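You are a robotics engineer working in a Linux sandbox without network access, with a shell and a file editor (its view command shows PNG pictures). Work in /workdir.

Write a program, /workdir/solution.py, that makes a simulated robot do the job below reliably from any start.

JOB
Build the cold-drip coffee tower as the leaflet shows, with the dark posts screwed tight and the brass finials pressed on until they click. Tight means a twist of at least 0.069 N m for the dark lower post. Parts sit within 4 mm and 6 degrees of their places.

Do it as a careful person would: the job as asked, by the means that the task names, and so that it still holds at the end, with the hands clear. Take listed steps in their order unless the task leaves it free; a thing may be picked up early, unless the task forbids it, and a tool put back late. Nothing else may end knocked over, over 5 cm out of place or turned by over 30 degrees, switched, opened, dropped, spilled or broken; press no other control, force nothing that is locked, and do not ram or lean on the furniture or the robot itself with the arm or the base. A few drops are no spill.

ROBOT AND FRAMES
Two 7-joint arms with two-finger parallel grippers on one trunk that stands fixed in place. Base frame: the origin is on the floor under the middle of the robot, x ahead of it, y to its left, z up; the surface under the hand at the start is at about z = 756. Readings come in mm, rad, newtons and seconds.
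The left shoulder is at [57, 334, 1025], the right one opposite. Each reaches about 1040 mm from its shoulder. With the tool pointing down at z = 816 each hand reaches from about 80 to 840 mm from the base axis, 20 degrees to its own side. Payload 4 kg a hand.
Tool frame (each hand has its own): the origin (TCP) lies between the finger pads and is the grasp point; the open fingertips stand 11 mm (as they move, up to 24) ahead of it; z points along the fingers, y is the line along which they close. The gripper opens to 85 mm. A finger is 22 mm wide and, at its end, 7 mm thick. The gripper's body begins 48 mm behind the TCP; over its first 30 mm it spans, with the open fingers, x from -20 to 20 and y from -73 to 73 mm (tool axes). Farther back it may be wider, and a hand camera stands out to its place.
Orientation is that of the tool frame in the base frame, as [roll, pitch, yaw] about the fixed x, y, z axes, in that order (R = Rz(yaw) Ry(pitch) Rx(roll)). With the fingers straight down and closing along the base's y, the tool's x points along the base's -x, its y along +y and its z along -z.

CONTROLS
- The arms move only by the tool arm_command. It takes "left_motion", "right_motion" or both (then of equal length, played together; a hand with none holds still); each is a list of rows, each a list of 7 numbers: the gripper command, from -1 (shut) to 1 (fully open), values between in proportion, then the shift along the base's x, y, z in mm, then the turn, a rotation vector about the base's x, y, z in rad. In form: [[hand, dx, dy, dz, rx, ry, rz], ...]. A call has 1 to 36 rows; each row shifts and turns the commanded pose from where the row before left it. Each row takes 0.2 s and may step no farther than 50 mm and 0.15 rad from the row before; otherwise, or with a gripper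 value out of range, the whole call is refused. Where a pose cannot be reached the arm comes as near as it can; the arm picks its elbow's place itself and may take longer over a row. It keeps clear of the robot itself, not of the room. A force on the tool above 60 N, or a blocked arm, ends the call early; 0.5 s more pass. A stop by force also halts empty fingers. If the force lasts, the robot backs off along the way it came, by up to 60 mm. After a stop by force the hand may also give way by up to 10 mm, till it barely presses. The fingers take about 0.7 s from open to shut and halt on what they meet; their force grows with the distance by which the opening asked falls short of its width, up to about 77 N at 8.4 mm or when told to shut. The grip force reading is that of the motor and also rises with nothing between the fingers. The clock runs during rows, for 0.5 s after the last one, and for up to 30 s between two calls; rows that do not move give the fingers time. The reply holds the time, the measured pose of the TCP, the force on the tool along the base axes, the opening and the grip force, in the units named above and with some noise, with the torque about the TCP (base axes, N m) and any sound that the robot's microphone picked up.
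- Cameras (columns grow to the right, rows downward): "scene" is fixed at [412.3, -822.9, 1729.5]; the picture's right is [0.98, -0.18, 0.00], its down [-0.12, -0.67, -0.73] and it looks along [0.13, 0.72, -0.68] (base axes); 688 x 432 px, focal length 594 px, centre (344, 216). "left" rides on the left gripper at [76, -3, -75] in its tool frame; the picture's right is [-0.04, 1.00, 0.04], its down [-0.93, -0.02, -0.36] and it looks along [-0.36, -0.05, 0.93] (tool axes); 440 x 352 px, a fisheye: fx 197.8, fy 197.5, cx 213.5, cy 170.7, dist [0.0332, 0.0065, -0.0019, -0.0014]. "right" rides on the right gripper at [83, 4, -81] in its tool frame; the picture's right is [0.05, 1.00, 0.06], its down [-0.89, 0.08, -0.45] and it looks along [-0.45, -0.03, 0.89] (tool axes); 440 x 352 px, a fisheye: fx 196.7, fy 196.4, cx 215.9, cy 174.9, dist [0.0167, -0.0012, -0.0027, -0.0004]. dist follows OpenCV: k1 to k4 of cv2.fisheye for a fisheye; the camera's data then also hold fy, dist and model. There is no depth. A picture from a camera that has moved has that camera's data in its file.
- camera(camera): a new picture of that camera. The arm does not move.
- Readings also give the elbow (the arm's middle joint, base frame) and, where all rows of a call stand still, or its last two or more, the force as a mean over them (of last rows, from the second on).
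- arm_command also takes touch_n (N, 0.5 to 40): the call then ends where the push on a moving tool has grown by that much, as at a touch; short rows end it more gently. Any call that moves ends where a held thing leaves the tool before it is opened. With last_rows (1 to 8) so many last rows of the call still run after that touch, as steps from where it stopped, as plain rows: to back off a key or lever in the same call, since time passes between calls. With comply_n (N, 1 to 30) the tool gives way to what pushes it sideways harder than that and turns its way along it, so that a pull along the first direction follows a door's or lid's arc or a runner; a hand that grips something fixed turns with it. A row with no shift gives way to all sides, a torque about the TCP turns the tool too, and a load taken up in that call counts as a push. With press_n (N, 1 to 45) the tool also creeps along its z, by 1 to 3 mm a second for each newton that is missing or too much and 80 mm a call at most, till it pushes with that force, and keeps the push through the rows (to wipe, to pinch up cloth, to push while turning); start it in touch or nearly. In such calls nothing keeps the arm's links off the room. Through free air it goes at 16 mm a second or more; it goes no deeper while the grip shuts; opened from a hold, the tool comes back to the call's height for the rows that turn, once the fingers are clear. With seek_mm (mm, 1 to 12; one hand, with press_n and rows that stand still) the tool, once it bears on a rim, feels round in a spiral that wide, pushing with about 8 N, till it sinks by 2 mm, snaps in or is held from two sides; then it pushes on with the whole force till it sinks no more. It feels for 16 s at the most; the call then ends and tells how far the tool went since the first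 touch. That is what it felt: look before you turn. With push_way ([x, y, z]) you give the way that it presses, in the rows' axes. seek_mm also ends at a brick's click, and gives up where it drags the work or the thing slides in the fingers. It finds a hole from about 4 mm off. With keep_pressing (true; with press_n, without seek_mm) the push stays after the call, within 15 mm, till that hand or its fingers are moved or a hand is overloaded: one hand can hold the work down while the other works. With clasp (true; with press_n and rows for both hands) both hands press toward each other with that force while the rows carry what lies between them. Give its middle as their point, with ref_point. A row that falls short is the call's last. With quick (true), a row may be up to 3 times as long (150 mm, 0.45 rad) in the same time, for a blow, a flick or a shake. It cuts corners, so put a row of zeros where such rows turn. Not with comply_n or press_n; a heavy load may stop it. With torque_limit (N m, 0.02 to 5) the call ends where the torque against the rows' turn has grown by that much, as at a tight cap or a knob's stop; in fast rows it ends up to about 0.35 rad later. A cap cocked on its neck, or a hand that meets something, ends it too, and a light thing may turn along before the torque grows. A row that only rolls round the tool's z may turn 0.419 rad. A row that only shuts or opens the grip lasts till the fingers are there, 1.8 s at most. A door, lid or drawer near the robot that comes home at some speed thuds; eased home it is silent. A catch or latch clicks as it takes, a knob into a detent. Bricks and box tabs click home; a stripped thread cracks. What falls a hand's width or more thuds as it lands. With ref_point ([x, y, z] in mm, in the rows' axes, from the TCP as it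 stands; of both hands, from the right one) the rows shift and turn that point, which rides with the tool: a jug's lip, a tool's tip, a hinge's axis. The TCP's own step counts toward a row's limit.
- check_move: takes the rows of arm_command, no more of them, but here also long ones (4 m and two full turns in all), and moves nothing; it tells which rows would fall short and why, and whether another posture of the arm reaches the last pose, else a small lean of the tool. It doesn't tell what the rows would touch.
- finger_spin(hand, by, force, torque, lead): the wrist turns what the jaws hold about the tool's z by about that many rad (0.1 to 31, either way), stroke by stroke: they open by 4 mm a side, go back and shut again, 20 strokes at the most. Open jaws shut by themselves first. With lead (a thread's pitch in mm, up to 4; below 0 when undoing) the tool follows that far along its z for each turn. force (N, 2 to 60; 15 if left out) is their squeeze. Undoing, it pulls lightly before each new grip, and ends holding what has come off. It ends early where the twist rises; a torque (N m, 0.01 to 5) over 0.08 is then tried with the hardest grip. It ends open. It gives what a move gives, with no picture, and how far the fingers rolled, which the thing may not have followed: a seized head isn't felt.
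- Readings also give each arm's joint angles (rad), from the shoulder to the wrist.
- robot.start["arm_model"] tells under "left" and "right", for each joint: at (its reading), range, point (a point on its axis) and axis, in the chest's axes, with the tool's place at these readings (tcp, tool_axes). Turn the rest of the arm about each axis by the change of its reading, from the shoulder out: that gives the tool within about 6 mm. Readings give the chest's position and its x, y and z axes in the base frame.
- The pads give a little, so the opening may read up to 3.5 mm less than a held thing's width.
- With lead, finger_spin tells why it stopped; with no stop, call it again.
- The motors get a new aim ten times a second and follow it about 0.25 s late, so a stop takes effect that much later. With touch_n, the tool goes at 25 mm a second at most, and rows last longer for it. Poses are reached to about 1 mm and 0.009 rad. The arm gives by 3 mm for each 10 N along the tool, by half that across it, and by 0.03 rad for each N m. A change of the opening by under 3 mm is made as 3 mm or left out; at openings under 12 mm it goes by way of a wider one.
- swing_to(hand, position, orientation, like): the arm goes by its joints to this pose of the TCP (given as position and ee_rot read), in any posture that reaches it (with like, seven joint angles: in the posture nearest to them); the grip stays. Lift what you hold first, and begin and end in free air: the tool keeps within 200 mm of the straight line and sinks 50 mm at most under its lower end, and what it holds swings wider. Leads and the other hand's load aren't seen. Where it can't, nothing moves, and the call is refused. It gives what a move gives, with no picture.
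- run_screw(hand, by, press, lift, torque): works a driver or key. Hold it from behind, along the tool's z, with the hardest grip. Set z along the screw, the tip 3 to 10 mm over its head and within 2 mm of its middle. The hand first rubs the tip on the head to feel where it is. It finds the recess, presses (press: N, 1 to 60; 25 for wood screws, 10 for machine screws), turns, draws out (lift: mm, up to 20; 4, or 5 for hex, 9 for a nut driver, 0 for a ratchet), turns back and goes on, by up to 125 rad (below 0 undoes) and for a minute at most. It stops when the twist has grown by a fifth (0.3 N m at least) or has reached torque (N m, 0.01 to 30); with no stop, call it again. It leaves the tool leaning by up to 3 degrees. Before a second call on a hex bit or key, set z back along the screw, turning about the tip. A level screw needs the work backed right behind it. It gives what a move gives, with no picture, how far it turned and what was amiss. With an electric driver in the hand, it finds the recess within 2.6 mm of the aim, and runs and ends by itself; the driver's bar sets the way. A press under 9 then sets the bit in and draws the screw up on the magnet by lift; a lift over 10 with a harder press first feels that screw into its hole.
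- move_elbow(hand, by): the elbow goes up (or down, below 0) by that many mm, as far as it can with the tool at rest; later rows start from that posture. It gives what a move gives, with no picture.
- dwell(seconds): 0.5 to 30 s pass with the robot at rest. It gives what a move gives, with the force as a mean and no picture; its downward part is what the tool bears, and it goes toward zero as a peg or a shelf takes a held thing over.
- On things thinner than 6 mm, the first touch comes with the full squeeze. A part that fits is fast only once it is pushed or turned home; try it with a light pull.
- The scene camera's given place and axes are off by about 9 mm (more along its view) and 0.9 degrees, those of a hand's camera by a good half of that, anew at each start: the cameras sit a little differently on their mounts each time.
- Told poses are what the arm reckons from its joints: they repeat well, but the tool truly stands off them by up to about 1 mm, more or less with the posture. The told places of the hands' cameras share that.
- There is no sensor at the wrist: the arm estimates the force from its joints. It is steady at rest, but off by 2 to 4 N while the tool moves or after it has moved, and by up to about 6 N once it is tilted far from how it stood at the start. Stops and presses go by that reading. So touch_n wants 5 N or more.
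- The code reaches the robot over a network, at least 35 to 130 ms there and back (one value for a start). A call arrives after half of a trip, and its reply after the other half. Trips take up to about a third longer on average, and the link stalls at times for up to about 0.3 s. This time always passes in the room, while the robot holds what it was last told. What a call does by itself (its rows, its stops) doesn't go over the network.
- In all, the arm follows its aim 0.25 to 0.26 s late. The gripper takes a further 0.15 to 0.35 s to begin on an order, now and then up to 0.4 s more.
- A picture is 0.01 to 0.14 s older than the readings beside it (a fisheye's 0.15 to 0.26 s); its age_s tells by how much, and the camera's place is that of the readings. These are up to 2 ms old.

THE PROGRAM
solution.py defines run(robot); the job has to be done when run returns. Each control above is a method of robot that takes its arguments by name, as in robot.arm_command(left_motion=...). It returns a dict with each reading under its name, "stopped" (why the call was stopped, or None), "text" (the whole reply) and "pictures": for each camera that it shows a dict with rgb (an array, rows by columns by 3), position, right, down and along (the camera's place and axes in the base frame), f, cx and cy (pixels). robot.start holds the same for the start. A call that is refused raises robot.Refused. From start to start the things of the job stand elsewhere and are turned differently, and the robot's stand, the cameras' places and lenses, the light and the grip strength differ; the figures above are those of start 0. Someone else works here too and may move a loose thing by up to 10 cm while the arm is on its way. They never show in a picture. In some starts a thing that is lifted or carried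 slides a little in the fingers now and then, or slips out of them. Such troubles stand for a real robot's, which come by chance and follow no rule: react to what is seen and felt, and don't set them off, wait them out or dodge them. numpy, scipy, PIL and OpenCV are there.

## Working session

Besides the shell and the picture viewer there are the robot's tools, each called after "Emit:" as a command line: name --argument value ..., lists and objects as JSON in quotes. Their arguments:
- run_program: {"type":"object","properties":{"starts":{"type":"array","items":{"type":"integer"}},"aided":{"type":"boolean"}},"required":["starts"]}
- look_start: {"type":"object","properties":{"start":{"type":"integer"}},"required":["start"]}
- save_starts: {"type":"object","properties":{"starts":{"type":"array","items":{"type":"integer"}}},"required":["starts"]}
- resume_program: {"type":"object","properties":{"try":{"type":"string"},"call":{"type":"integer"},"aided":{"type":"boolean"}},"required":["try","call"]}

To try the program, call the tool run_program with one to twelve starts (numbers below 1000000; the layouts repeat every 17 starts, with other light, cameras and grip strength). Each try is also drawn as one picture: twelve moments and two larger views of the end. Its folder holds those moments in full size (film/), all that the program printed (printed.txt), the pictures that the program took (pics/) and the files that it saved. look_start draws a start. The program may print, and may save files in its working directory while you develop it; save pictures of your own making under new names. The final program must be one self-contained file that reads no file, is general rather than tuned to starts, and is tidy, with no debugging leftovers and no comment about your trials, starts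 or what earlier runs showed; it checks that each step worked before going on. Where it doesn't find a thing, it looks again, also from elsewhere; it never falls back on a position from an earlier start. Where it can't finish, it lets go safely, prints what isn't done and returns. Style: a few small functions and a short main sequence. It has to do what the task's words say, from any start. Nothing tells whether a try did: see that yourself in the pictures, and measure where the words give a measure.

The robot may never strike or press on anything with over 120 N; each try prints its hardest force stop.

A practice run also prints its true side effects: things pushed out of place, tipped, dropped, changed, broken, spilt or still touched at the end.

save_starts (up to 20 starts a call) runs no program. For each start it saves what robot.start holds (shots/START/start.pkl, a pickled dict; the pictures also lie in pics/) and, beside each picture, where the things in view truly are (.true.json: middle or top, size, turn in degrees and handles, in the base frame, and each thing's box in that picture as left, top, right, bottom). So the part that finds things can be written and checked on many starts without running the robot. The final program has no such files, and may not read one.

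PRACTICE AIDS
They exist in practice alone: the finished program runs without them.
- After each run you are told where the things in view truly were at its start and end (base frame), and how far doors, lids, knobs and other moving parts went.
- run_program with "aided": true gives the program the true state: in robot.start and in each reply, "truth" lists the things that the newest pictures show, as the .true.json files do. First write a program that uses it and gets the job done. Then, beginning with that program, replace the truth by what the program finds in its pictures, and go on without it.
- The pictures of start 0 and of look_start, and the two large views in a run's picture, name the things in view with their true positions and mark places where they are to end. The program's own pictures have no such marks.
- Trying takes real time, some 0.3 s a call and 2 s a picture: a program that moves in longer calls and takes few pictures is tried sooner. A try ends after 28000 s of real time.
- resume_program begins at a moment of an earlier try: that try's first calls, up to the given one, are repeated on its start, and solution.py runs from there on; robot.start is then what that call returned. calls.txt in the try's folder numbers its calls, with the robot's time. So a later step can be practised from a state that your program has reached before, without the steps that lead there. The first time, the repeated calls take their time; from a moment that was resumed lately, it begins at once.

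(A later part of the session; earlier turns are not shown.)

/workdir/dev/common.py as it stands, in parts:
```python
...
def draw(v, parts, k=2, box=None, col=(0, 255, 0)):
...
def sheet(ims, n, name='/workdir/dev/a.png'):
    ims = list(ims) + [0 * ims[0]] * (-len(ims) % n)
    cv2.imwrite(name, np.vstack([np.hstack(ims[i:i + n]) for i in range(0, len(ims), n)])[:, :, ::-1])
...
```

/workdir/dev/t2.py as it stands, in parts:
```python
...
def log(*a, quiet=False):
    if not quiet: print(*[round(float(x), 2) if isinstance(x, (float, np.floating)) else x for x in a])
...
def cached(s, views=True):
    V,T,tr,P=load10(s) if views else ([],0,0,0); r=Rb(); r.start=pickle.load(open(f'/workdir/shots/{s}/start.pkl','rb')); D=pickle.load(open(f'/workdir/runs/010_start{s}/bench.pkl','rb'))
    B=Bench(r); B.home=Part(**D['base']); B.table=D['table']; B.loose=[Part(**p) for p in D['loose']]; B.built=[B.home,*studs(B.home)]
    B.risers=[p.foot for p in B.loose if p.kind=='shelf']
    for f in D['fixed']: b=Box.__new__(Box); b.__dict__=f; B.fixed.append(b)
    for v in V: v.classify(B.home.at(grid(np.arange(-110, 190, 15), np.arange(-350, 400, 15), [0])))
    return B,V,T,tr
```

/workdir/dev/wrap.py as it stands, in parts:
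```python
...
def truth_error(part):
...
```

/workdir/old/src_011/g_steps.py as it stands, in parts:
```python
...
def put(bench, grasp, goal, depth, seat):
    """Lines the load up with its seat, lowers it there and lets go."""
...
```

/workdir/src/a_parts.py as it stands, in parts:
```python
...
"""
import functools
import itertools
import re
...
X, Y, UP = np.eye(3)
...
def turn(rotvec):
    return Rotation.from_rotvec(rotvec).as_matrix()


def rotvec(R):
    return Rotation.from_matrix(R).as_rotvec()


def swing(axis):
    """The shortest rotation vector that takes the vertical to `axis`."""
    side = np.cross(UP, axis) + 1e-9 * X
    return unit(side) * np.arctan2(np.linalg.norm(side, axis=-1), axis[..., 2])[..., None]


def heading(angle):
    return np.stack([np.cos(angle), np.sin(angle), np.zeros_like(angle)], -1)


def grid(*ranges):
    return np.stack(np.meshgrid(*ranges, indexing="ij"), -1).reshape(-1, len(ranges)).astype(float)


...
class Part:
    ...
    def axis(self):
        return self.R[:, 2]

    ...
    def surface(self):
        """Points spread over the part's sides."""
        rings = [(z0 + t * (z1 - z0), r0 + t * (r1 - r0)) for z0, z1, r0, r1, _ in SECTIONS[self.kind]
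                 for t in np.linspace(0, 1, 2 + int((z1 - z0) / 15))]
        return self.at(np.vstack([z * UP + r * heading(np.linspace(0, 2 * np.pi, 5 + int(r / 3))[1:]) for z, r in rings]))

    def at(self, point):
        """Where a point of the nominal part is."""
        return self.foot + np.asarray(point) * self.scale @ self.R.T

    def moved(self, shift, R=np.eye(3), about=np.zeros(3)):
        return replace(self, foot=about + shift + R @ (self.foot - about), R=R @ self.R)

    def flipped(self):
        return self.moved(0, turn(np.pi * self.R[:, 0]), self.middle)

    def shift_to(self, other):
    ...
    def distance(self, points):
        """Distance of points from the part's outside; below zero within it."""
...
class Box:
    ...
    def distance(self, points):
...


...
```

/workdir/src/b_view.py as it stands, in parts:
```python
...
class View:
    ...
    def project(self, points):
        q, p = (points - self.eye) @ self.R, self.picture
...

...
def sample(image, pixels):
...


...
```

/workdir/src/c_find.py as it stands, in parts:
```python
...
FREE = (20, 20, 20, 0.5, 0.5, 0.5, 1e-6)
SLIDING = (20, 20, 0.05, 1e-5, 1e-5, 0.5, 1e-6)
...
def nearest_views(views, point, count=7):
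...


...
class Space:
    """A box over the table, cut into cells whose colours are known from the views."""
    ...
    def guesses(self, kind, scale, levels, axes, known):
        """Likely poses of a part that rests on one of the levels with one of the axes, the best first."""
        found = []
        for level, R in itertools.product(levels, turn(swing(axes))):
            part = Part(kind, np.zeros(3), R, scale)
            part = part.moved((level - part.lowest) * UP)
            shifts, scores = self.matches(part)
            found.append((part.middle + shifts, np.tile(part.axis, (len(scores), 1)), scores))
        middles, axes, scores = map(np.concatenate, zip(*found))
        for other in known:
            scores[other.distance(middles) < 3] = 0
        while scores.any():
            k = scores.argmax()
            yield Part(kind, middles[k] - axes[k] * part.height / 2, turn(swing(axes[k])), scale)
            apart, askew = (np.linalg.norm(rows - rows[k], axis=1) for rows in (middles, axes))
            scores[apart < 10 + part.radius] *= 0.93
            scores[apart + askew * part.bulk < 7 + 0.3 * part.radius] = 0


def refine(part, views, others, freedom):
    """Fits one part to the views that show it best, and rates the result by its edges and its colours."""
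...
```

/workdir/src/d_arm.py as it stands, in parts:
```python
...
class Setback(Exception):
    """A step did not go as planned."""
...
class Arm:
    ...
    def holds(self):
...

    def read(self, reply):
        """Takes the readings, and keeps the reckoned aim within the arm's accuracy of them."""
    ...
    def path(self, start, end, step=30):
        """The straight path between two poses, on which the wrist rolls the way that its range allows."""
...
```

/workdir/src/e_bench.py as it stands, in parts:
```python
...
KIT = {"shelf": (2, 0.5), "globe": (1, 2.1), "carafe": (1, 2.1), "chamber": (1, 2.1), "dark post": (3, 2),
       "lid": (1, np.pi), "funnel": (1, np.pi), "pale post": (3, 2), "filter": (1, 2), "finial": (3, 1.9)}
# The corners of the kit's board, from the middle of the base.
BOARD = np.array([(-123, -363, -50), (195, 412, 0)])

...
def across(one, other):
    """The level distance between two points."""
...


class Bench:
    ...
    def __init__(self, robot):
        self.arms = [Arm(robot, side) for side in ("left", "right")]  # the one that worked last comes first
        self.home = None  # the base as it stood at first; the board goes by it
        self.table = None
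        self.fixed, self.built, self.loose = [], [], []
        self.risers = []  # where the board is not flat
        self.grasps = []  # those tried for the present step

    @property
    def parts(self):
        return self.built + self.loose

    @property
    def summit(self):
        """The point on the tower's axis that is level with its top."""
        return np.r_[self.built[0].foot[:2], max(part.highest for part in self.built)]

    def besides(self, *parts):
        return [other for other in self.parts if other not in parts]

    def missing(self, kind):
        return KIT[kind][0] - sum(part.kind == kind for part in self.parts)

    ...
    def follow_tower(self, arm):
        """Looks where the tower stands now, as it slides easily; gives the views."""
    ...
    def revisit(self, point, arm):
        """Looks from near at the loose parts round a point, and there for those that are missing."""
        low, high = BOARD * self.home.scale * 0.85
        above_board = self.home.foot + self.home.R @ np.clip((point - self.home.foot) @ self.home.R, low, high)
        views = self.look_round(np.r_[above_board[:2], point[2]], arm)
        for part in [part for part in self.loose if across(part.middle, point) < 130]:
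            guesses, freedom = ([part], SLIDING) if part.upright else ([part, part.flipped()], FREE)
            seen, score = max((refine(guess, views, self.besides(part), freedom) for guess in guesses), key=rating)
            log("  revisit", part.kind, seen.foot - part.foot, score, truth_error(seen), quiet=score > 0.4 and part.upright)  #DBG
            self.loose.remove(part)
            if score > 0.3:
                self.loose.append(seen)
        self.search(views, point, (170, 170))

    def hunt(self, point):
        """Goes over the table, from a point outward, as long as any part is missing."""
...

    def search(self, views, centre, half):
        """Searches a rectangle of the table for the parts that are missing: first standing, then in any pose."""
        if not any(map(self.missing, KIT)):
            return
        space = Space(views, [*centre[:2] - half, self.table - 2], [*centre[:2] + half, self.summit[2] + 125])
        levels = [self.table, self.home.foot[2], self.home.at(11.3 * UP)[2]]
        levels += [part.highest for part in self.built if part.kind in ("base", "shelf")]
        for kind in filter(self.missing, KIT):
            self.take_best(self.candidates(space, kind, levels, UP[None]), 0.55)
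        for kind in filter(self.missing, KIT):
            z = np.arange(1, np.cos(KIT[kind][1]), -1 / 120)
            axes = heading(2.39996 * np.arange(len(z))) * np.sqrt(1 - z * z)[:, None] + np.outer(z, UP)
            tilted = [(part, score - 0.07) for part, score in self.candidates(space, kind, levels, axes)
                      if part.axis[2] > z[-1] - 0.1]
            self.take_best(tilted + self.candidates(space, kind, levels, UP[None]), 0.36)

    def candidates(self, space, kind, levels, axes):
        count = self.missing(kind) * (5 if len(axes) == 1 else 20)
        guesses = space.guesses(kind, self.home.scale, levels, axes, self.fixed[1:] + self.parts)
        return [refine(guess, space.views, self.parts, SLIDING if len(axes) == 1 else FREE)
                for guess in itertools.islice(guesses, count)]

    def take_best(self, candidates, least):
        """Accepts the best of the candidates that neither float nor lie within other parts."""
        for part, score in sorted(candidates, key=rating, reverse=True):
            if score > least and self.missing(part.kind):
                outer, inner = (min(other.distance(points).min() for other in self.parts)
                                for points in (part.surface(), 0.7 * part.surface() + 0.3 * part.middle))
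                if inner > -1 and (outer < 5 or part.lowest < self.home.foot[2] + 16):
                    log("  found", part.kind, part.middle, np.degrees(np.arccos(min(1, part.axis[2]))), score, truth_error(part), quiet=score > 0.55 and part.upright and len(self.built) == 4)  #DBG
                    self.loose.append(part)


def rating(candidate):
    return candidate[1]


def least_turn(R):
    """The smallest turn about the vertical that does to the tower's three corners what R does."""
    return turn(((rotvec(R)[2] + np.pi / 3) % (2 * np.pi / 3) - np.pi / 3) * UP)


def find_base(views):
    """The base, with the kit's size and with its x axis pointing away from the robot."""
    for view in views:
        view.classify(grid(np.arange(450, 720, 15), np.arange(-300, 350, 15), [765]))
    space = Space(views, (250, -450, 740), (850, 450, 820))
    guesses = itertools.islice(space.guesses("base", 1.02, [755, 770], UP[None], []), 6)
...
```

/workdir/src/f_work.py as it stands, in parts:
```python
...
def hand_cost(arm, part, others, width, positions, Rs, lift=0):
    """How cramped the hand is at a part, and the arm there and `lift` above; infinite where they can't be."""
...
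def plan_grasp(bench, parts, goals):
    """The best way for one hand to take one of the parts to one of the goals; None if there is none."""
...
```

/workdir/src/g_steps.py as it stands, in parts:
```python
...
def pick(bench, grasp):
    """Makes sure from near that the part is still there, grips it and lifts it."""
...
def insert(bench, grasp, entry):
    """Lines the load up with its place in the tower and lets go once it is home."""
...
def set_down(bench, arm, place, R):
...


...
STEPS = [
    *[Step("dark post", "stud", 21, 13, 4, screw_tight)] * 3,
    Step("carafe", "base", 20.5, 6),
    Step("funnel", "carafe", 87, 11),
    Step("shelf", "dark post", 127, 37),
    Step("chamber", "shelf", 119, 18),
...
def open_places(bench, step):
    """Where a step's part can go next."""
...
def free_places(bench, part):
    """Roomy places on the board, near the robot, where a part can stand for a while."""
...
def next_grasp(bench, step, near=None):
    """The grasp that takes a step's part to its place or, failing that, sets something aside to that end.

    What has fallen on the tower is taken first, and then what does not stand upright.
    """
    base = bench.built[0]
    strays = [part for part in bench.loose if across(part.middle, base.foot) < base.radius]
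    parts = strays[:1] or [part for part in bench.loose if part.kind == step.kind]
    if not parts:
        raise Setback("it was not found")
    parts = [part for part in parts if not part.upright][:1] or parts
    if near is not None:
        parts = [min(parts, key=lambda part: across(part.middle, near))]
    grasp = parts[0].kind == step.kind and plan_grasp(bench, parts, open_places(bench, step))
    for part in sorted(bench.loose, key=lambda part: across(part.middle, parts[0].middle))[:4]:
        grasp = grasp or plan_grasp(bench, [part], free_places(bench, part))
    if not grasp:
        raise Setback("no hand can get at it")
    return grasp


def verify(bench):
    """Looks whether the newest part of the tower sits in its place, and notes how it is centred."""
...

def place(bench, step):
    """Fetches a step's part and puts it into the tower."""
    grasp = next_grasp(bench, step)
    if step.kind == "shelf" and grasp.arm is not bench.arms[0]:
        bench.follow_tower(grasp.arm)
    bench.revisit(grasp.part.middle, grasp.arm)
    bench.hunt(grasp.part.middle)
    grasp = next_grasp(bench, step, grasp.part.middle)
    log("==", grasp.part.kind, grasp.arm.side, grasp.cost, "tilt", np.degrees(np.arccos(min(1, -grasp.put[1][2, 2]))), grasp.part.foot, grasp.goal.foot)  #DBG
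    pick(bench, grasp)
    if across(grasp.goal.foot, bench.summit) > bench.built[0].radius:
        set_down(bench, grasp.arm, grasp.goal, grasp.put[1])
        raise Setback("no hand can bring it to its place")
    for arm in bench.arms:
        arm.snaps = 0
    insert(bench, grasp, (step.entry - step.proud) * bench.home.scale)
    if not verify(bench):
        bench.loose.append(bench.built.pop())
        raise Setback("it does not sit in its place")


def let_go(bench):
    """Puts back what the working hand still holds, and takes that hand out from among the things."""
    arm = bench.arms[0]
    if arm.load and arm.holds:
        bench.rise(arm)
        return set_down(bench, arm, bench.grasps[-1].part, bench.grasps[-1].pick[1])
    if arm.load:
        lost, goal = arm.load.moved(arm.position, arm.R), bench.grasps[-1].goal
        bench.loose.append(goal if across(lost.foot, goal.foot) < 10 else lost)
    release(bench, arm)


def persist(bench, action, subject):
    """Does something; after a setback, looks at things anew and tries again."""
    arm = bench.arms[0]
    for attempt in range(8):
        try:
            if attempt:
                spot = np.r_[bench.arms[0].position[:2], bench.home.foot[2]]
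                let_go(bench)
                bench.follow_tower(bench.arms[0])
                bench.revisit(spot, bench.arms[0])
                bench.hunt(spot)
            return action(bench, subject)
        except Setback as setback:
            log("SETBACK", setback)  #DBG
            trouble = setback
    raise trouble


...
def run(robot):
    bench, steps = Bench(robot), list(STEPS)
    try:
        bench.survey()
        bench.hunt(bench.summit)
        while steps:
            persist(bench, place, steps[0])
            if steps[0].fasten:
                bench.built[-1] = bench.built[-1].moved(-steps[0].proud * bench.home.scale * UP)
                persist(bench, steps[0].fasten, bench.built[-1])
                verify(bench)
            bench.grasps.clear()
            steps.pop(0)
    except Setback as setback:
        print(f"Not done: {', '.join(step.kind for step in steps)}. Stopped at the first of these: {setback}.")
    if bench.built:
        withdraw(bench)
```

View /workdir/dev/a.png

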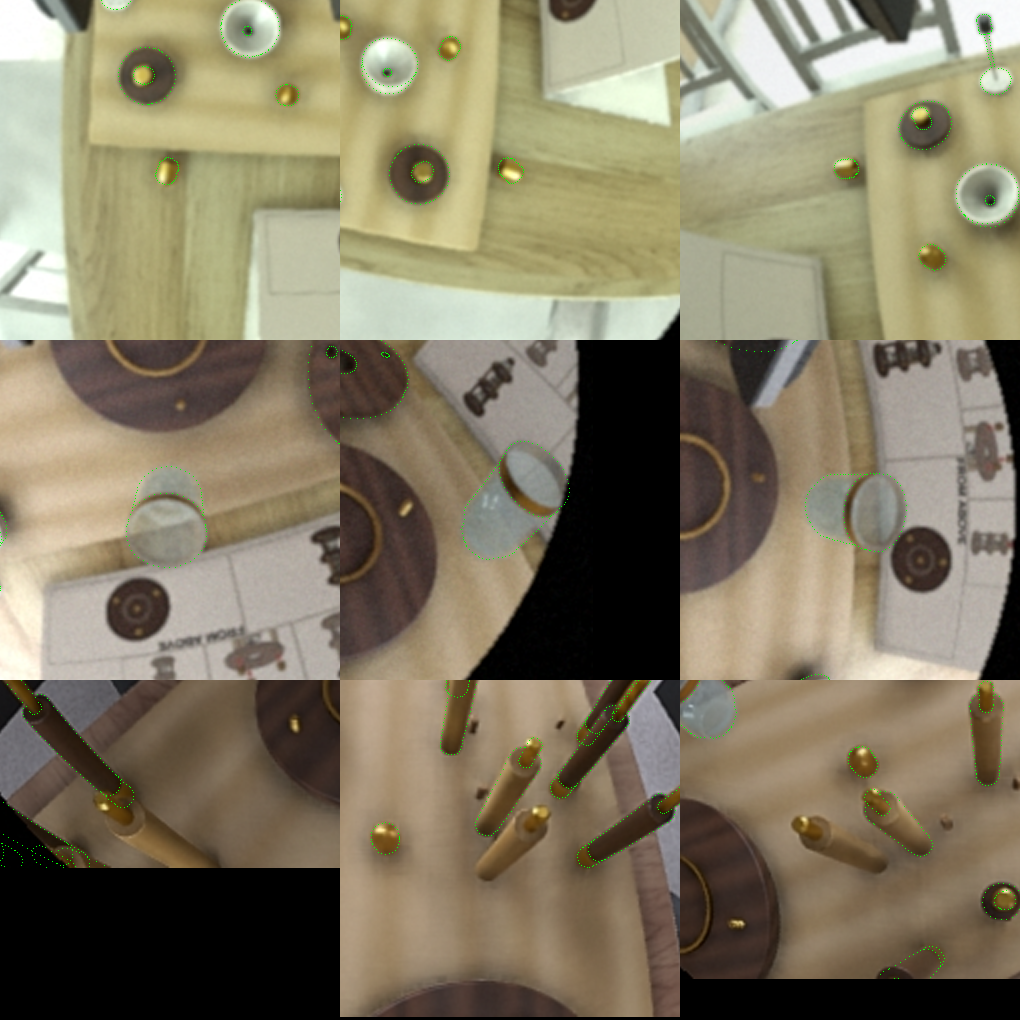

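```bash
cd /workdir && cat > /tmp/a.py <<'E'
import sys; sys.path.insert(0,'/workdir/dev')
from t2 import *
ims=[]
for s in (8,12,5,16):
    B,V,T,tr=cached(s)
    us,vs=np.arange(-170,260,1.2),np.arange(-420,470,1.2)
    P=B.home.foot+grid(us,vs,[0])@B.home.R.T
    acc=0;W=1e-9
    for v in V:
        w=sample(v.open,v.project(P))/np.linalg.norm(P-v.eye,axis=1)**10*1e25
        acc=acc+w[:,None]*sample(v.picture['rgb'].astype(np.float32),v.project(P)); W=W+w
    im=(acc/W[:,None]).reshape(len(us),len(vs),3).astype(np.uint8).copy()
    (a,b,_),(c,d,_)=BOARD*B.home.scale
    cv2.rectangle(im,(round((b+420)/1.2),round((a+170)/1.2)),(round((d+420)/1.2),round((c+170)/1.2)),(0,255,0),1)
    ims.append(im[::-1,::-1])
sheet(ims,2)
B,V,T,tr=cached(11)
sp=Space(V,[*B.home.foot[:2]-[300,500],B.table-2],[*B.home.foot[:2]+[380,500],B.table+170])
for k,g in enumerate(itertools.islice(sp.guesses('pale post',B.home.scale,[B.table,B.home.foot[2],B.home.foot[2]+11,B.home.foot[2]+21],UP[None],B.fixed[1:]+B.parts),60)):
    if k<8 or across(g.foot,np.array([471,-316,0]))<15: print(k,g.foot)
E
python /tmp/a.py
```

```text
0 [900.81  28.73 759.82]
1 [900.81  52.73 759.82]
2 [900.81  24.73 782.6 ]
3 [900.81  88.73 759.82]
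4 [900.81  52.73 782.6 ]
5 [900.81  68.73 759.82]
6 [900.81  28.73 792.6 ]
7 [ 472.81 -315.27  771.6 ]
11 [ 476.81 -315.27  759.82]
15 [ 472.81 -311.27  782.6 ]
47 [ 476.81 -311.27  792.6 ]
```

View /workdir/dev/a.png

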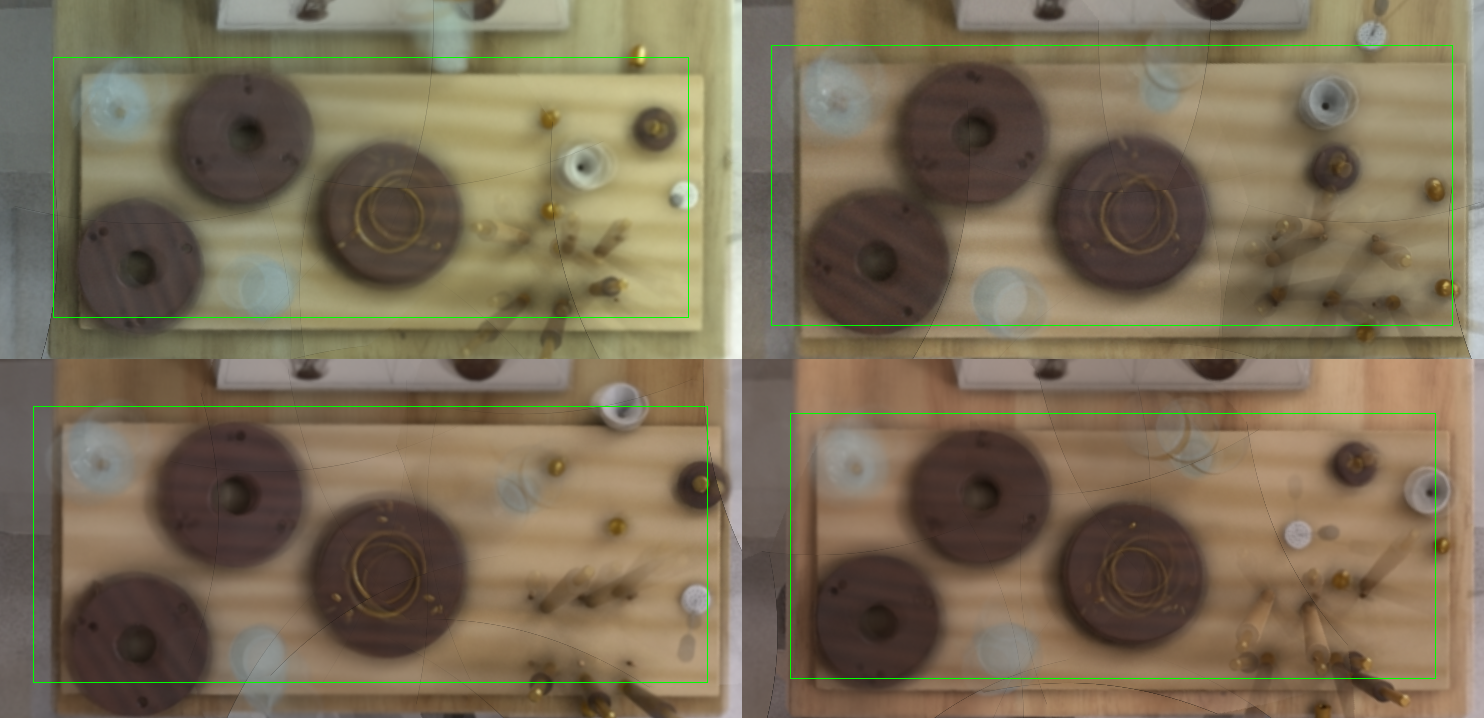

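```bash
cd /workdir && cat > dev/ed.py <<'E'
def sub(f,a,b):
    f='/workdir/src/'+f if '/' not in f else f
    s=open(f).read(); assert s.count(a)==1,(f,a,s.count(a)); open(f,'w').write(s.replace(a,b))
def between(f,a,b,new):
    f='/workdir/src/'+f
    s=open(f).read(); i=s.index(a); j=s.index(b,i) if b else len(s); open(f,'w').write(s[:i]+new+s[j:])
E
cat > /tmp/e.py <<'E'
import sys; sys.path.insert(0,'/workdir/dev')
from ed import *
sub('e_bench.py','np.array([(-123, -363, -50), (195, 412, 0)])','np.array([(-137, -379, -50), (175, 379, 0)])')
sub('e_bench.py','count = self.missing(kind) * (5 if len(axes) == 1 else 20)','count = 8 + self.missing(kind) * (4 if len(axes) == 1 else 16)')
sub('g_steps.py','''    for part in sorted(bench.loose, key=lambda part: across(part.middle, parts[0].middle))[:4]:
        grasp = grasp or plan_grasp(bench, [part], free_places(bench, part))
''','''    for part in sorted(bench.loose, key=lambda part: across(part.middle, parts[0].middle)):
        if not grasp and part.distance(parts[0].surface()).min() < 15 + part.height / 2:
            grasp = plan_grasp(bench, [part], free_places(bench, part))
''')
between('g_steps.py','def place(bench, step):','def let_go','''def fetch(bench, choose):
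    """Chooses a grasp, looks at its part from near, chooses anew and picks the part up."""
    grasp = choose(None)
    if grasp.part.kind == "shelf" and grasp.arm is not bench.arms[0]:
        bench.follow_tower(grasp.arm)
    bench.revisit(grasp.part.middle, grasp.arm)
    bench.hunt(grasp.part.middle)
    grasp = choose(grasp.part.middle)
    log("==", grasp.part.kind, grasp.arm.side, grasp.cost, "tilt", np.degrees(np.arccos(min(1, -grasp.put[1][2, 2]))), grasp.part.foot, grasp.goal.foot)  #DBG
    pick(bench, grasp)
    return grasp


def place(bench, step):
    """Fetches a step's part and puts it into the tower."""
    grasp = fetch(bench, functools.partial(next_grasp, bench, step))
    if across(grasp.goal.foot, bench.summit) > bench.built[0].radius:
        set_down(bench, grasp.arm, grasp.goal, grasp.put[1])
        raise Setback("no hand can bring it to its place")
    for arm in bench.arms:
        arm.snaps = 0
    insert(bench, grasp, (step.entry - step.proud) * bench.home.scale)
    if not verify(bench):
        bench.loose.append(bench.built.pop())
        raise Setback("it does not sit in its place")


def shut_off(bench):
    """The parts that the tower would put out of reach before their turn."""
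    future, found = copy.copy(bench), {}
    for index, step in enumerate(STEPS):
        future.loose = [part for part in bench.loose if part.kind in [later.kind for later in STEPS[index:]]]
        places = open_places(future, step)
        for part in future.loose:
            if part.kind == step.kind and part not in found and across(part.middle, bench.summit) < 240:
                grasp = plan_grasp(future, [part], places)
                found[part] = not grasp or grasp.cost > 5.5
        future.built = future.built + places[:1]
    return list(filter(found.get, found))


def set_aside(bench, part):
    """Takes a part to a free place, if a hand can."""
    bench.revisit(part.middle, min(bench.arms, key=lambda arm: across(arm.rest[0], part.middle)))
    bench.hunt(part.middle)
    parts = [other for other in bench.loose if other.kind == part.kind and across(other.middle, part.middle) < 20]
    grasp = parts and plan_grasp(bench, parts, free_places(bench, part))
    if grasp:
        log("==", "ASIDE" + grasp.part.kind, grasp.arm.side, grasp.cost, "tilt", np.degrees(np.arccos(min(1, -grasp.put[1][2, 2]))), grasp.part.foot, grasp.goal.foot)  #DBG
        pick(bench, grasp)
        set_down(bench, grasp.arm, grasp.goal, grasp.put[1])


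''')
between('g_steps.py','def fetch(bench, choose):','    if across(grasp.goal.foot','''def place(bench, step):
    """Looks at a step's part from near, fetches it and puts it into the tower."""
    grasp = next_grasp(bench, step)
    if step.kind == "shelf" and grasp.arm is not bench.arms[0]:
        bench.follow_tower(grasp.arm)
    bench.revisit(grasp.part.middle, grasp.arm)
    bench.hunt(grasp.part.middle)
    grasp = next_grasp(bench, step, grasp.part.middle)
    log("==", grasp.part.kind, grasp.arm.side, grasp.cost, "tilt", np.degrees(np.arccos(min(1, -grasp.put[1][2, 2]))), grasp.part.foot, grasp.goal.foot)  #DBG
    pick(bench, grasp)
''')
sub('g_steps.py','''        bench.hunt(bench.summit)
''','''        bench.hunt(bench.summit)
        for part in shut_off(bench):
            persist(bench, set_aside, part)
''')
sub('g_steps.py','''    arm = bench.arms[0]
    for attempt in range(8):''','''    for attempt in range(8):''')
sub('a_parts.py','import functools\n','import copy\nimport functools\n')
E
python /tmp/e.py; (python dev/t2.py 5 8 11 > /tmp/1.txt 2>&1; python dev/t3.py 5 8 11 >> /tmp/1.txt 2>&1) & python dev/t3.py 9 12 16 > /tmp/2.txt 2>&1; wait; cat /tmp/1.txt /tmp/2.txt | cut -c1-420 | uniq | head -50
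```

```text
  found funnel [ 670.46 -213.49  779.96] 164.3 0.46 
  found pale post [ 440.18 -113.29  827.59] 0.0 0.54 
  found pale post [ 455.16 -199.2   827.59] 0.0 0.54 
  found pale post [ 443.93 -167.09  827.59] 0.0 0.51 
  found finial [ 313.76 -158.6   762.29] 0.0 0.47 
5 17 -11.5 dark post - t0 | lid 3.2,-1.1 t0 | finial - t0 | funnel 2.2,-13.0 t164 39
  found chamber [ 823.28 -202.75  801.99] 46.33 0.53 
  found funnel [ 664.01 -345.71  785.81] 4.21 0.6 
  found pale post [ 586.49 -271.18  834.88] 0.0 0.51 
  found pale post [ 561.48 -361.8   834.87] 0.0 0.51 
  found pale post [ 570.05 -323.3   834.87] 0.0 0.48 
  found finial [ 789.   -424.44  773.06] 66.59 0.41 
8 17 -11.3 dark post - t0 | chamber 1.5,0.0 t46 | funnel 2.0,-0.8 t4 | finial - t67 46
  found pale post [ 471.24 -315.85  823.09] 0.0 0.47 
  found finial [ 305.21 -513.32  771.43] 0.0 0.48 
11 17 -11.8 dark post - t0 | finial - t0 | pale post 0.3,11.9 t0 35
5 dark:r0/0.1 dark:l15/0.3 dark:l15/0.3 cara:l0/0.3 ('SETBACK', Setback('no hand can get at it'))
('SETBACK', Setback('no hand can get at it'))
Not done: funnel, shelf, chamber, filter, pale post, pale post, pale post, shelf, finial, finial, finial, globe, lid. Stopped at the first of these: no hand can get at it.
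| 157 calls 1526 rows 87 pics 18 s
8 dark:r0/0.1 dark:r15/0.2 dark:r15/0.3 cara:r0/0.4 funn:r0/0.9 shel:l12/0.7 cham:r75/1.3 filt:r15/2.1 pale:r15/0.2 pale:r15/0.3 pale:r30/0.4 shel:r24/1.1 fini:r45/6.1 fini:r0/3.2 fini:r15/3.8 glob:l30/0.5 lid:r15/1.1 | 335 calls 3912 rows 174 pics 24 s
11 dark:r0/0.2 dark:r0/0.2 dark:r15/0.3 cara:r0/0.2 funn:r0/0.8 shel:r0/0.4 cham:r0/0.1 filt:r0/1.7 pale:r0/0.1 pale:r15/0.3 pale:r15/0.2 shel:r0/0.4 fini:r0/2.9 fini:r0/3.0 fini:r0/3.2 glob:l30/0.5 lid:r15/1.0 | 329 calls 3753 rows 171 pics 24 s
9 dark:r15/0.2 dark:l15/0.2 dark:r30/0.4 cara:l0/0.4 funn:r30/2.3 shel:l0/0.4 cham:r75/1.4 filt:r15/2.1 pale:r15/0.2 pale:r30/0.4 pale:l30/0.5 shel:l0/0.5 fini:r30/3.5 fini:r30/3.5 fini:r30/3.5 glob:l15/0.3 lid:r30/1.5 | 344 calls 4210 rows 174 pics 24 s
12 ASID:l30/0.5 dark:r15/0.2 dark:l15/0.2 dark:l15/0.3 cara:l0/0.4 funn:r15/1.6 shel:l0/0.3 cham:r30/0.4 filt:r45/2.8 pale:l15/0.2 pale:r30/0.4 pale:l30/0.5 shel:l12/0.5 fini:l30/2.5 fini:r30/2.9 fini:l30/3.0 glob:l30/0.5 lid:l30/1.3 | 352 calls 4304 rows 180 pics 24 s
16 dark:r0/0.1 dark:r0/0.2 dark:r15/0.3 cara:r0/0.3 funn:r0/0.8 shel:l0/0.4 cham:r0/0.2 filt:r0/1.6 pale:r0/0.1 pale:r15/0.2 pale:r15/0.2 shel:r0/0.5 fini:r45/4.8 fini:r0/2.9 fini:r0/3.0 glob:l30/0.5 lid:r15/1.0 | 334 calls 3824 rows 174 pics 25 s
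```

```bash
cd /workdir && cat > /tmp/e.py <<'E'
import sys; sys.path.insert(0,'/workdir/dev')
from ed import *
sub('e_bench.py','''            guesses, freedom = ([part], SLIDING) if part.upright else ([part, part.flipped()], FREE)
            seen, score = max((refine(guess, views, self.besides(part), freedom) for guess in guesses), key=rating)
''','''            seen, score = self.settle(part, views)
''')
sub('e_bench.py','''    def besides(self, *parts):''','''    @property
    def levels(self):
        """The heights on which a part may rest: table, board, the risers under the shelves, and the tower's floors."""
        floors = [part.highest for part in self.built if part.kind in ("base", "shelf")]
        return [self.table, self.home.foot[2], self.home.at(11.3 * UP)[2], *floors]

    def besides(self, *parts):''')
between('e_bench.py','''        levels = [self.table, self.home.foot[2], self.home.at(11.3 * UP)[2]]
''','def rating','''        for kind in filter(self.missing, KIT):
            self.take_best(space, kind, UP[None], 0.5)
        for kind in filter(self.missing, KIT):
            z = np.arange(1, np.cos(KIT[kind][1]), -1 / 120)
            self.take_best(space, kind, heading(2.4 * np.arange(len(z))) * np.sqrt(1 - z * z)[:, None] + np.outer(z, UP), 0.36)
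            self.take_best(space, kind, UP[None], 0.36)

    def take_best(self, space, kind, axes, least):
        """Accepts the best finds of a kind that neither float nor lie within other parts."""
        count, freedom = (8, SLIDING) if len(axes) == 1 else (16, FREE)
        guesses = space.guesses(kind, self.home.scale, self.levels, axes, self.fixed[1:] + self.parts)
        finds = [refine(guess, space.views, self.parts, freedom)
                 for guess in itertools.islice(guesses, count * (self.missing(kind) + 1))]
        for part, score in sorted(finds, key=rating, reverse=True):
            if self.missing(kind) and score > least - 0.1 and self.possible(part):
                part, score = self.settle(part, space.views)
                if score > least:
                    log("  found", part.kind, part.middle, np.degrees(np.arccos(min(1, part.axis[2]))), score, truth_error(part), quiet=score > 0.5 and part.upright and len(self.built) == 4)  #DBG
                    self.loose.append(part)

    def possible(self, part, *ignored):
        outer, inner = (min(other.distance(points).min() for other in self.besides(*ignored))
                        for points in (part.surface(), 0.7 * part.surface() + 0.3 * part.middle))
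        return (inner > -1 and (outer < 5 or self.table - 4 < part.lowest < self.home.foot[2] + 16)
                and part.axis[2] > np.cos(KIT[part.kind][1]) - 0.1)

    def settle(self, part, views):
        """The best of the ways in which a part seen there may rest, with its rating; leaning counts against it."""
        ways = [(part.R if part.axis[2] > 0.99999 else np.eye(3), SLIDING, 0)]
        if not part.upright:
            ways += [(R, SLIDING, 0.02) for R in turn(swing(heading(np.arctan2(*part.axis[1::-1]) + np.arange(8) * np.pi / 4)))]
            ways += [(turn(swing(axis)), FREE, 0.07) for axis in (part.axis, -part.axis)]
        guesses = [(part.resting(R, level), freedom, penalty) for R, freedom, penalty in ways
                   for level in self.levels if abs(level - part.lowest) < 14]
        finds = [(part, 0)]
        for guess, freedom, penalty in guesses + [(part, FREE, 0.07)]:
            seen, score = refine(guess, views, self.besides(part), freedom)
            finds.append((seen, (score - penalty) * self.possible(seen, part)))
        return max(finds, key=rating)


''')
sub('a_parts.py','''    def flipped(self):
        return self.moved(0, turn(np.pi * self.R[:, 0]), self.middle)
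''','''    def resting(self, R, level):
        """The part turned about its middle to the axes R, and put on a level."""
        turned = self.moved(0, R @ self.R.T, self.middle)
        return turned.moved((level - turned.lowest) * UP)
''')
sub('c_find.py','''            part = Part(kind, np.zeros(3), R, scale)
            part = part.moved((level - part.lowest) * UP)
''','''            part = Part(kind, np.zeros(3), R, scale).resting(R, level)
''')
E
python /tmp/e.py; (python dev/t2.py 5 8 11 > /tmp/1.txt 2>&1; python dev/t3.py 5 8 >> /tmp/1.txt 2>&1) & (python dev/t2.py 9 14 16 13; python dev/t3.py 16) > /tmp/2.txt 2>&1; wait; cat /tmp/1.txt /tmp/2.txt | cut -c1-420 | uniq | head -50
```

```text
  found funnel [ 671.34 -214.96  763.12] 0.0 0.48 
  found finial [ 313.83 -158.56  762.29] 0.0 0.46 
5 17 -11.5 dark post - t0 | lid 3.1,-1.1 t0 | finial - t0 | funnel 0.7,3.9 t0 48
  found chamber [ 823.27 -202.76  801.97] 46.31 0.53 
  found pale post [ 570.09 -323.29  834.89] 0.16 0.49 
  found finial [ 788.96 -424.48  773.16] 65.83 0.4 
8 17 -11.3 dark post - t0 | chamber 1.5,0.0 t46 | finial - t66 59
  found finial [ 305.22 -513.33  771.43] 0.0 0.48 
11 17 -11.8 dark post - t0 | finial - t0 42
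5 dark:r0/0.1 dark:l15/0.3 dark:l15/0.3 cara:l0/0.4 funn:r0/1.1 ('SETBACK', Setback('no hand can get at it'))
('SETBACK', Setback('no hand can get at it'))
Not done: shelf, chamber, filter, pale post, pale post, pale post, shelf, finial, finial, finial, globe, lid. Stopped at the first of these: no hand can get at it.
| 184 calls 2038 rows 105 pics 16 s
8 dark:r0/0.1 dark:r15/0.2 dark:r15/0.3 cara:r0/0.4 funn:r0/2.2 ('SETBACK', Setback('no hand can get at it'))
glob:r45/1.5 ('SETBACK', Setback('no hand can bring it to its place'))
('SETBACK', Setback('no hand can get at it'))
Not done: shelf, chamber, filter, pale post, pale post, pale post, shelf, finial, finial, finial, globe, lid. Stopped at the first of these: no hand can get at it.
| 192 calls 2144 rows 108 pics 15 s
  found chamber [838.06 -64.51 800.79] 41.11 0.54 
9 17 -11.2 dark post - t0 | finial - t0 | chamber 0.5,0.2 t41 41
  found funnel [ 730.07 -227.2   766.98] 21.78 0.58 
14 17 -12.6 dark post - t0 | finial - t0 | funnel 1.2,0.0 t22 39
  found finial [ 513.26 -506.96  777.31] 10.47 0.59 
  found finial [ 338.28 -327.72  765.14] 90.0 0.56 
16 17 -12.4 dark post - t0 | finial - t0 | finial 1.3,1.7 t10 | finial 0.8,-0.1 t90 45
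13 17 -11.1 dark post - t0 | finial - t0 37
16 dark:r0/0.1 dark:r0/0.3 dark:r15/0.3 cara:r0/0.3 funn:r0/2.4 ('SETBACK', Setback('no hand can get at it'))
('SETBACK', Setback('no hand can get at it'))
Not done: shelf, chamber, filter, pale post, pale post, pale post, shelf, finial, finial, finial, globe, lid. Stopped at the first of these: no hand can get at it.
| 182 calls 1949 rows 105 pics 15 s
```

```bash
cd /workdir && cat > /tmp/a.py <<'E'
import sys; sys.path.insert(0,'/workdir/dev')
from t2 import *
ims=[]
for s in (5,8,16):
    B,V,T,tr=cached(s)
    for p in B.loose:
        if p.axis[2]<0.999999 or p.kind in('shelf','funnel'):
            print(s,p.kind,p.foot-B.home.foot,round(np.degrees(np.arccos(min(1,p.axis[2]))),1),np.linalg.det(p.R),[round(refine(p.resting(np.eye(3),l),V,B.besides(p),SLIDING)[1],2) for l in B.levels[:3]],round(refine(p,V,B.besides(p),FREE)[1],2))
            if (s,p.kind) in ((5,'funnel'),(16,'finial'),(8,'finial')):
                for v in nearest_views(V,p.middle,6): ims.append(draw(v,[p],5,(p.middle,130)))
    print([(t['name'],t['centre'],t['tilt']) for t in tr if t['tilt']])
sheet(ims,6)
E
python /tmp/a.py
```

```text
5 shelf [103.44 182.88  11.79] 0.0 0.9999999999999992 [np.float64(0.17), np.float64(0.25), np.float64(0.73)] 0.73
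5 shelf [-66.01 302.81  11.79] 0.0 1.0000000000000024 [np.float64(0.18), np.float64(0.29), np.float64(0.71)] 0.71
5 funnel [ 185.63 -286.2   -11.53] 0.0 1.0000000000000013 [np.float64(0.48), np.float64(0.35), np.float64(0.25)] 0.49
[('china funnel', [672.0, -215.0, 767.0], 23)]
8 shelf [-37.29 307.19  11.1 ] 0.0 0.9999999999999991 [np.float64(0.24), np.float64(0.29), np.float64(0.71)] 0.71
8 shelf [102.06 168.85  11.15] 0.0 0.9999999999999996 [np.float64(0.22), np.float64(0.3), np.float64(0.69)] 0.7
8 chamber [171.79 -84.44   2.03] 46.3 1.000000000000002 [np.float64(0.2), np.float64(0.16), np.float64(0.14)] 0.6
8 funnel [  40.8  -230.17    0.01] 0.0 1.0000000000000007 [np.float64(0.33), np.float64(0.66), np.float64(0.36)] 0.69
8 pale post [ -52.95 -207.98    0.03] 0.2 0.9999999999999988 [np.float64(0.39), np.float64(0.49), np.float64(0.36)] 0.49
8 finial [ 175.14 -313.6    -4.28] 65.8 1.0000000000000027 [np.float64(0.33), np.float64(0.23), np.float64(0.08)] 0.47
[('glass brew chamber', [822.0, -202.0, 802.0], 46)]
16 shelf [  5.41 311.99  11.21] 0.0 1.000000000000001 [np.float64(0.19), np.float64(0.26), np.float64(0.69)] 0.7
16 shelf [122.85 159.74  11.25] 0.0 1.0000000000000022 [np.float64(0.17), np.float64(0.25), np.float64(0.67)] 0.68
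16 finial [ -34.54 -372.48   -2.1 ] 10.5 0.9999999999999996 [np.float64(0.34), np.float64(0.56), np.float64(0.2)] 0.66
16 funnel [  29.83 -367.21   -0.01] 0.0 1.0000000000000033 [np.float64(0.32), np.float64(0.55), np.float64(0.31)] 0.58
16 finial [-198.67 -193.46   -2.87] 90.0 0.9999999999999981 [np.float64(0.46), np.float64(0.12), np.float64(0.02)] 0.59
[('brass finial', [339.0, -328.0, 765.0], 94)]
```

View /workdir/dev/a.png

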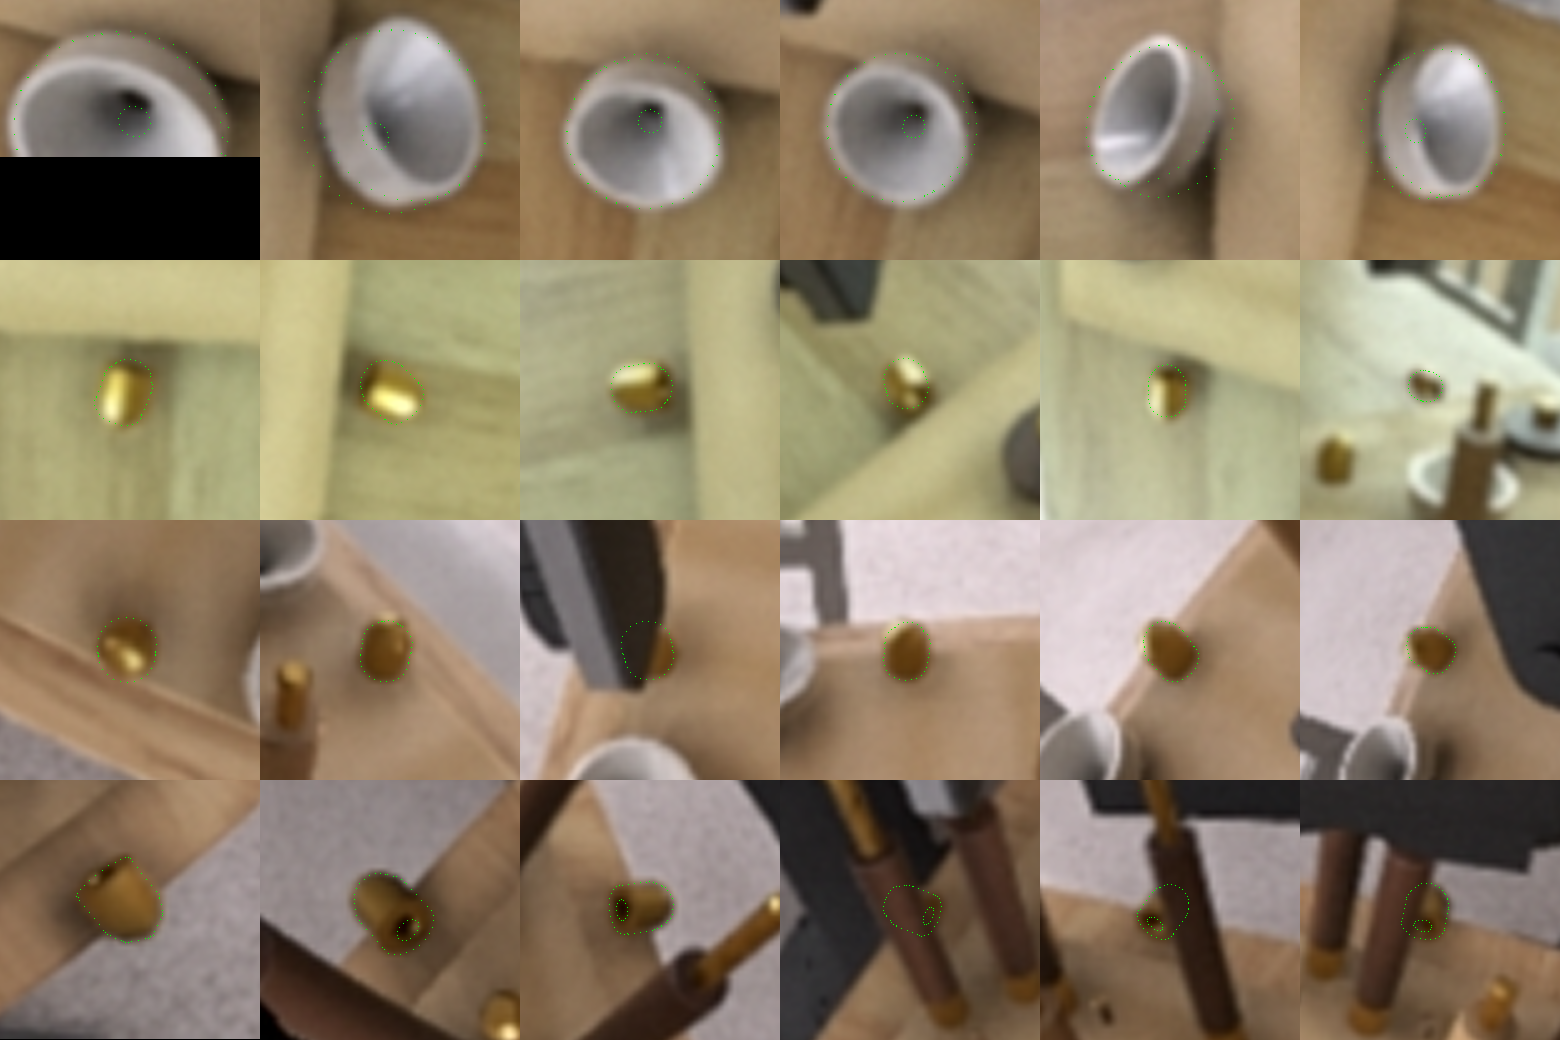

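```bash
cd /workdir && cat > /tmp/a.py <<'E'
import sys; sys.path.insert(0,'/workdir/dev')
from t2 import *
ims=[]
B,V,T,tr=cached(16)
print([(p.kind,round(np.degrees(rotvec(p.R)[2]))) for p in B.loose][:4], B.home.scale, [p.scale for p in B.loose][:4])
for p in B.loose[:2]:
    others=[o for o in B.fixed+B.parts if o is not p]
    print(min((hand_cost(arm,p,others,width,p.foot+pos@p.R.T,p.R@Rs,170)+cost).min() for arm,(cost,width,pos,Rs) in itertools.product(B.arms,holds(p.kind,B.home.scale,True))))
for s in (5,14):
  B,V,T,tr=cached(s)
  p=[p for p in B.loose if p.kind=='funnel'][0]
  for marks in (MARKS['funnel'][:2], MARKS['funnel'][:2]+[(0,0,24.8,22.5,0,.2)]):
    MARKS['funnel']=marks
    o=[refine(p.resting(turn(.35*heading(np.array(a))),B.table),V,B.besides(p),FREE) for a in np.arange(6)*1.047]
    print([(round(np.degrees(np.arccos(q.axis[2]))),round(float(c),2)) for q,c in o])
  q=max(o,key=rating)[0]
  for v in nearest_views(V,p.middle,4): ims.append(draw(v,[q],6,(p.middle,170),(255,0,0)))
sheet(ims,4)
E
python /tmp/a.py
```

```text
[('shelf', 42), ('shelf', 109), ('globe', 1), ('carafe', 3)] 0.9999907258389512 [np.float64(0.999990726865128), np.float64(0.9999907282141695), np.float64(0.9999907286812262), np.float64(0.9999907280052319)]
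0.27512352150732317
0.36335013701416913
[(16, 0.44), (23, 0.71), (23, 0.71), (10, 0.49), (8, 0.47), (10, 0.47)]
[(21, 0.41), (23, 0.63), (23, 0.63), (9, 0.44), (10, 0.43), (12, 0.43)]
[(20, 0.63), (21, 0.65), (22, 0.65), (2, 0.47), (3, 0.47), (4, 0.47)]
[(17, 0.43), (21, 0.63), (21, 0.62), (2, 0.43), (2, 0.43), (3, 0.43)]
```

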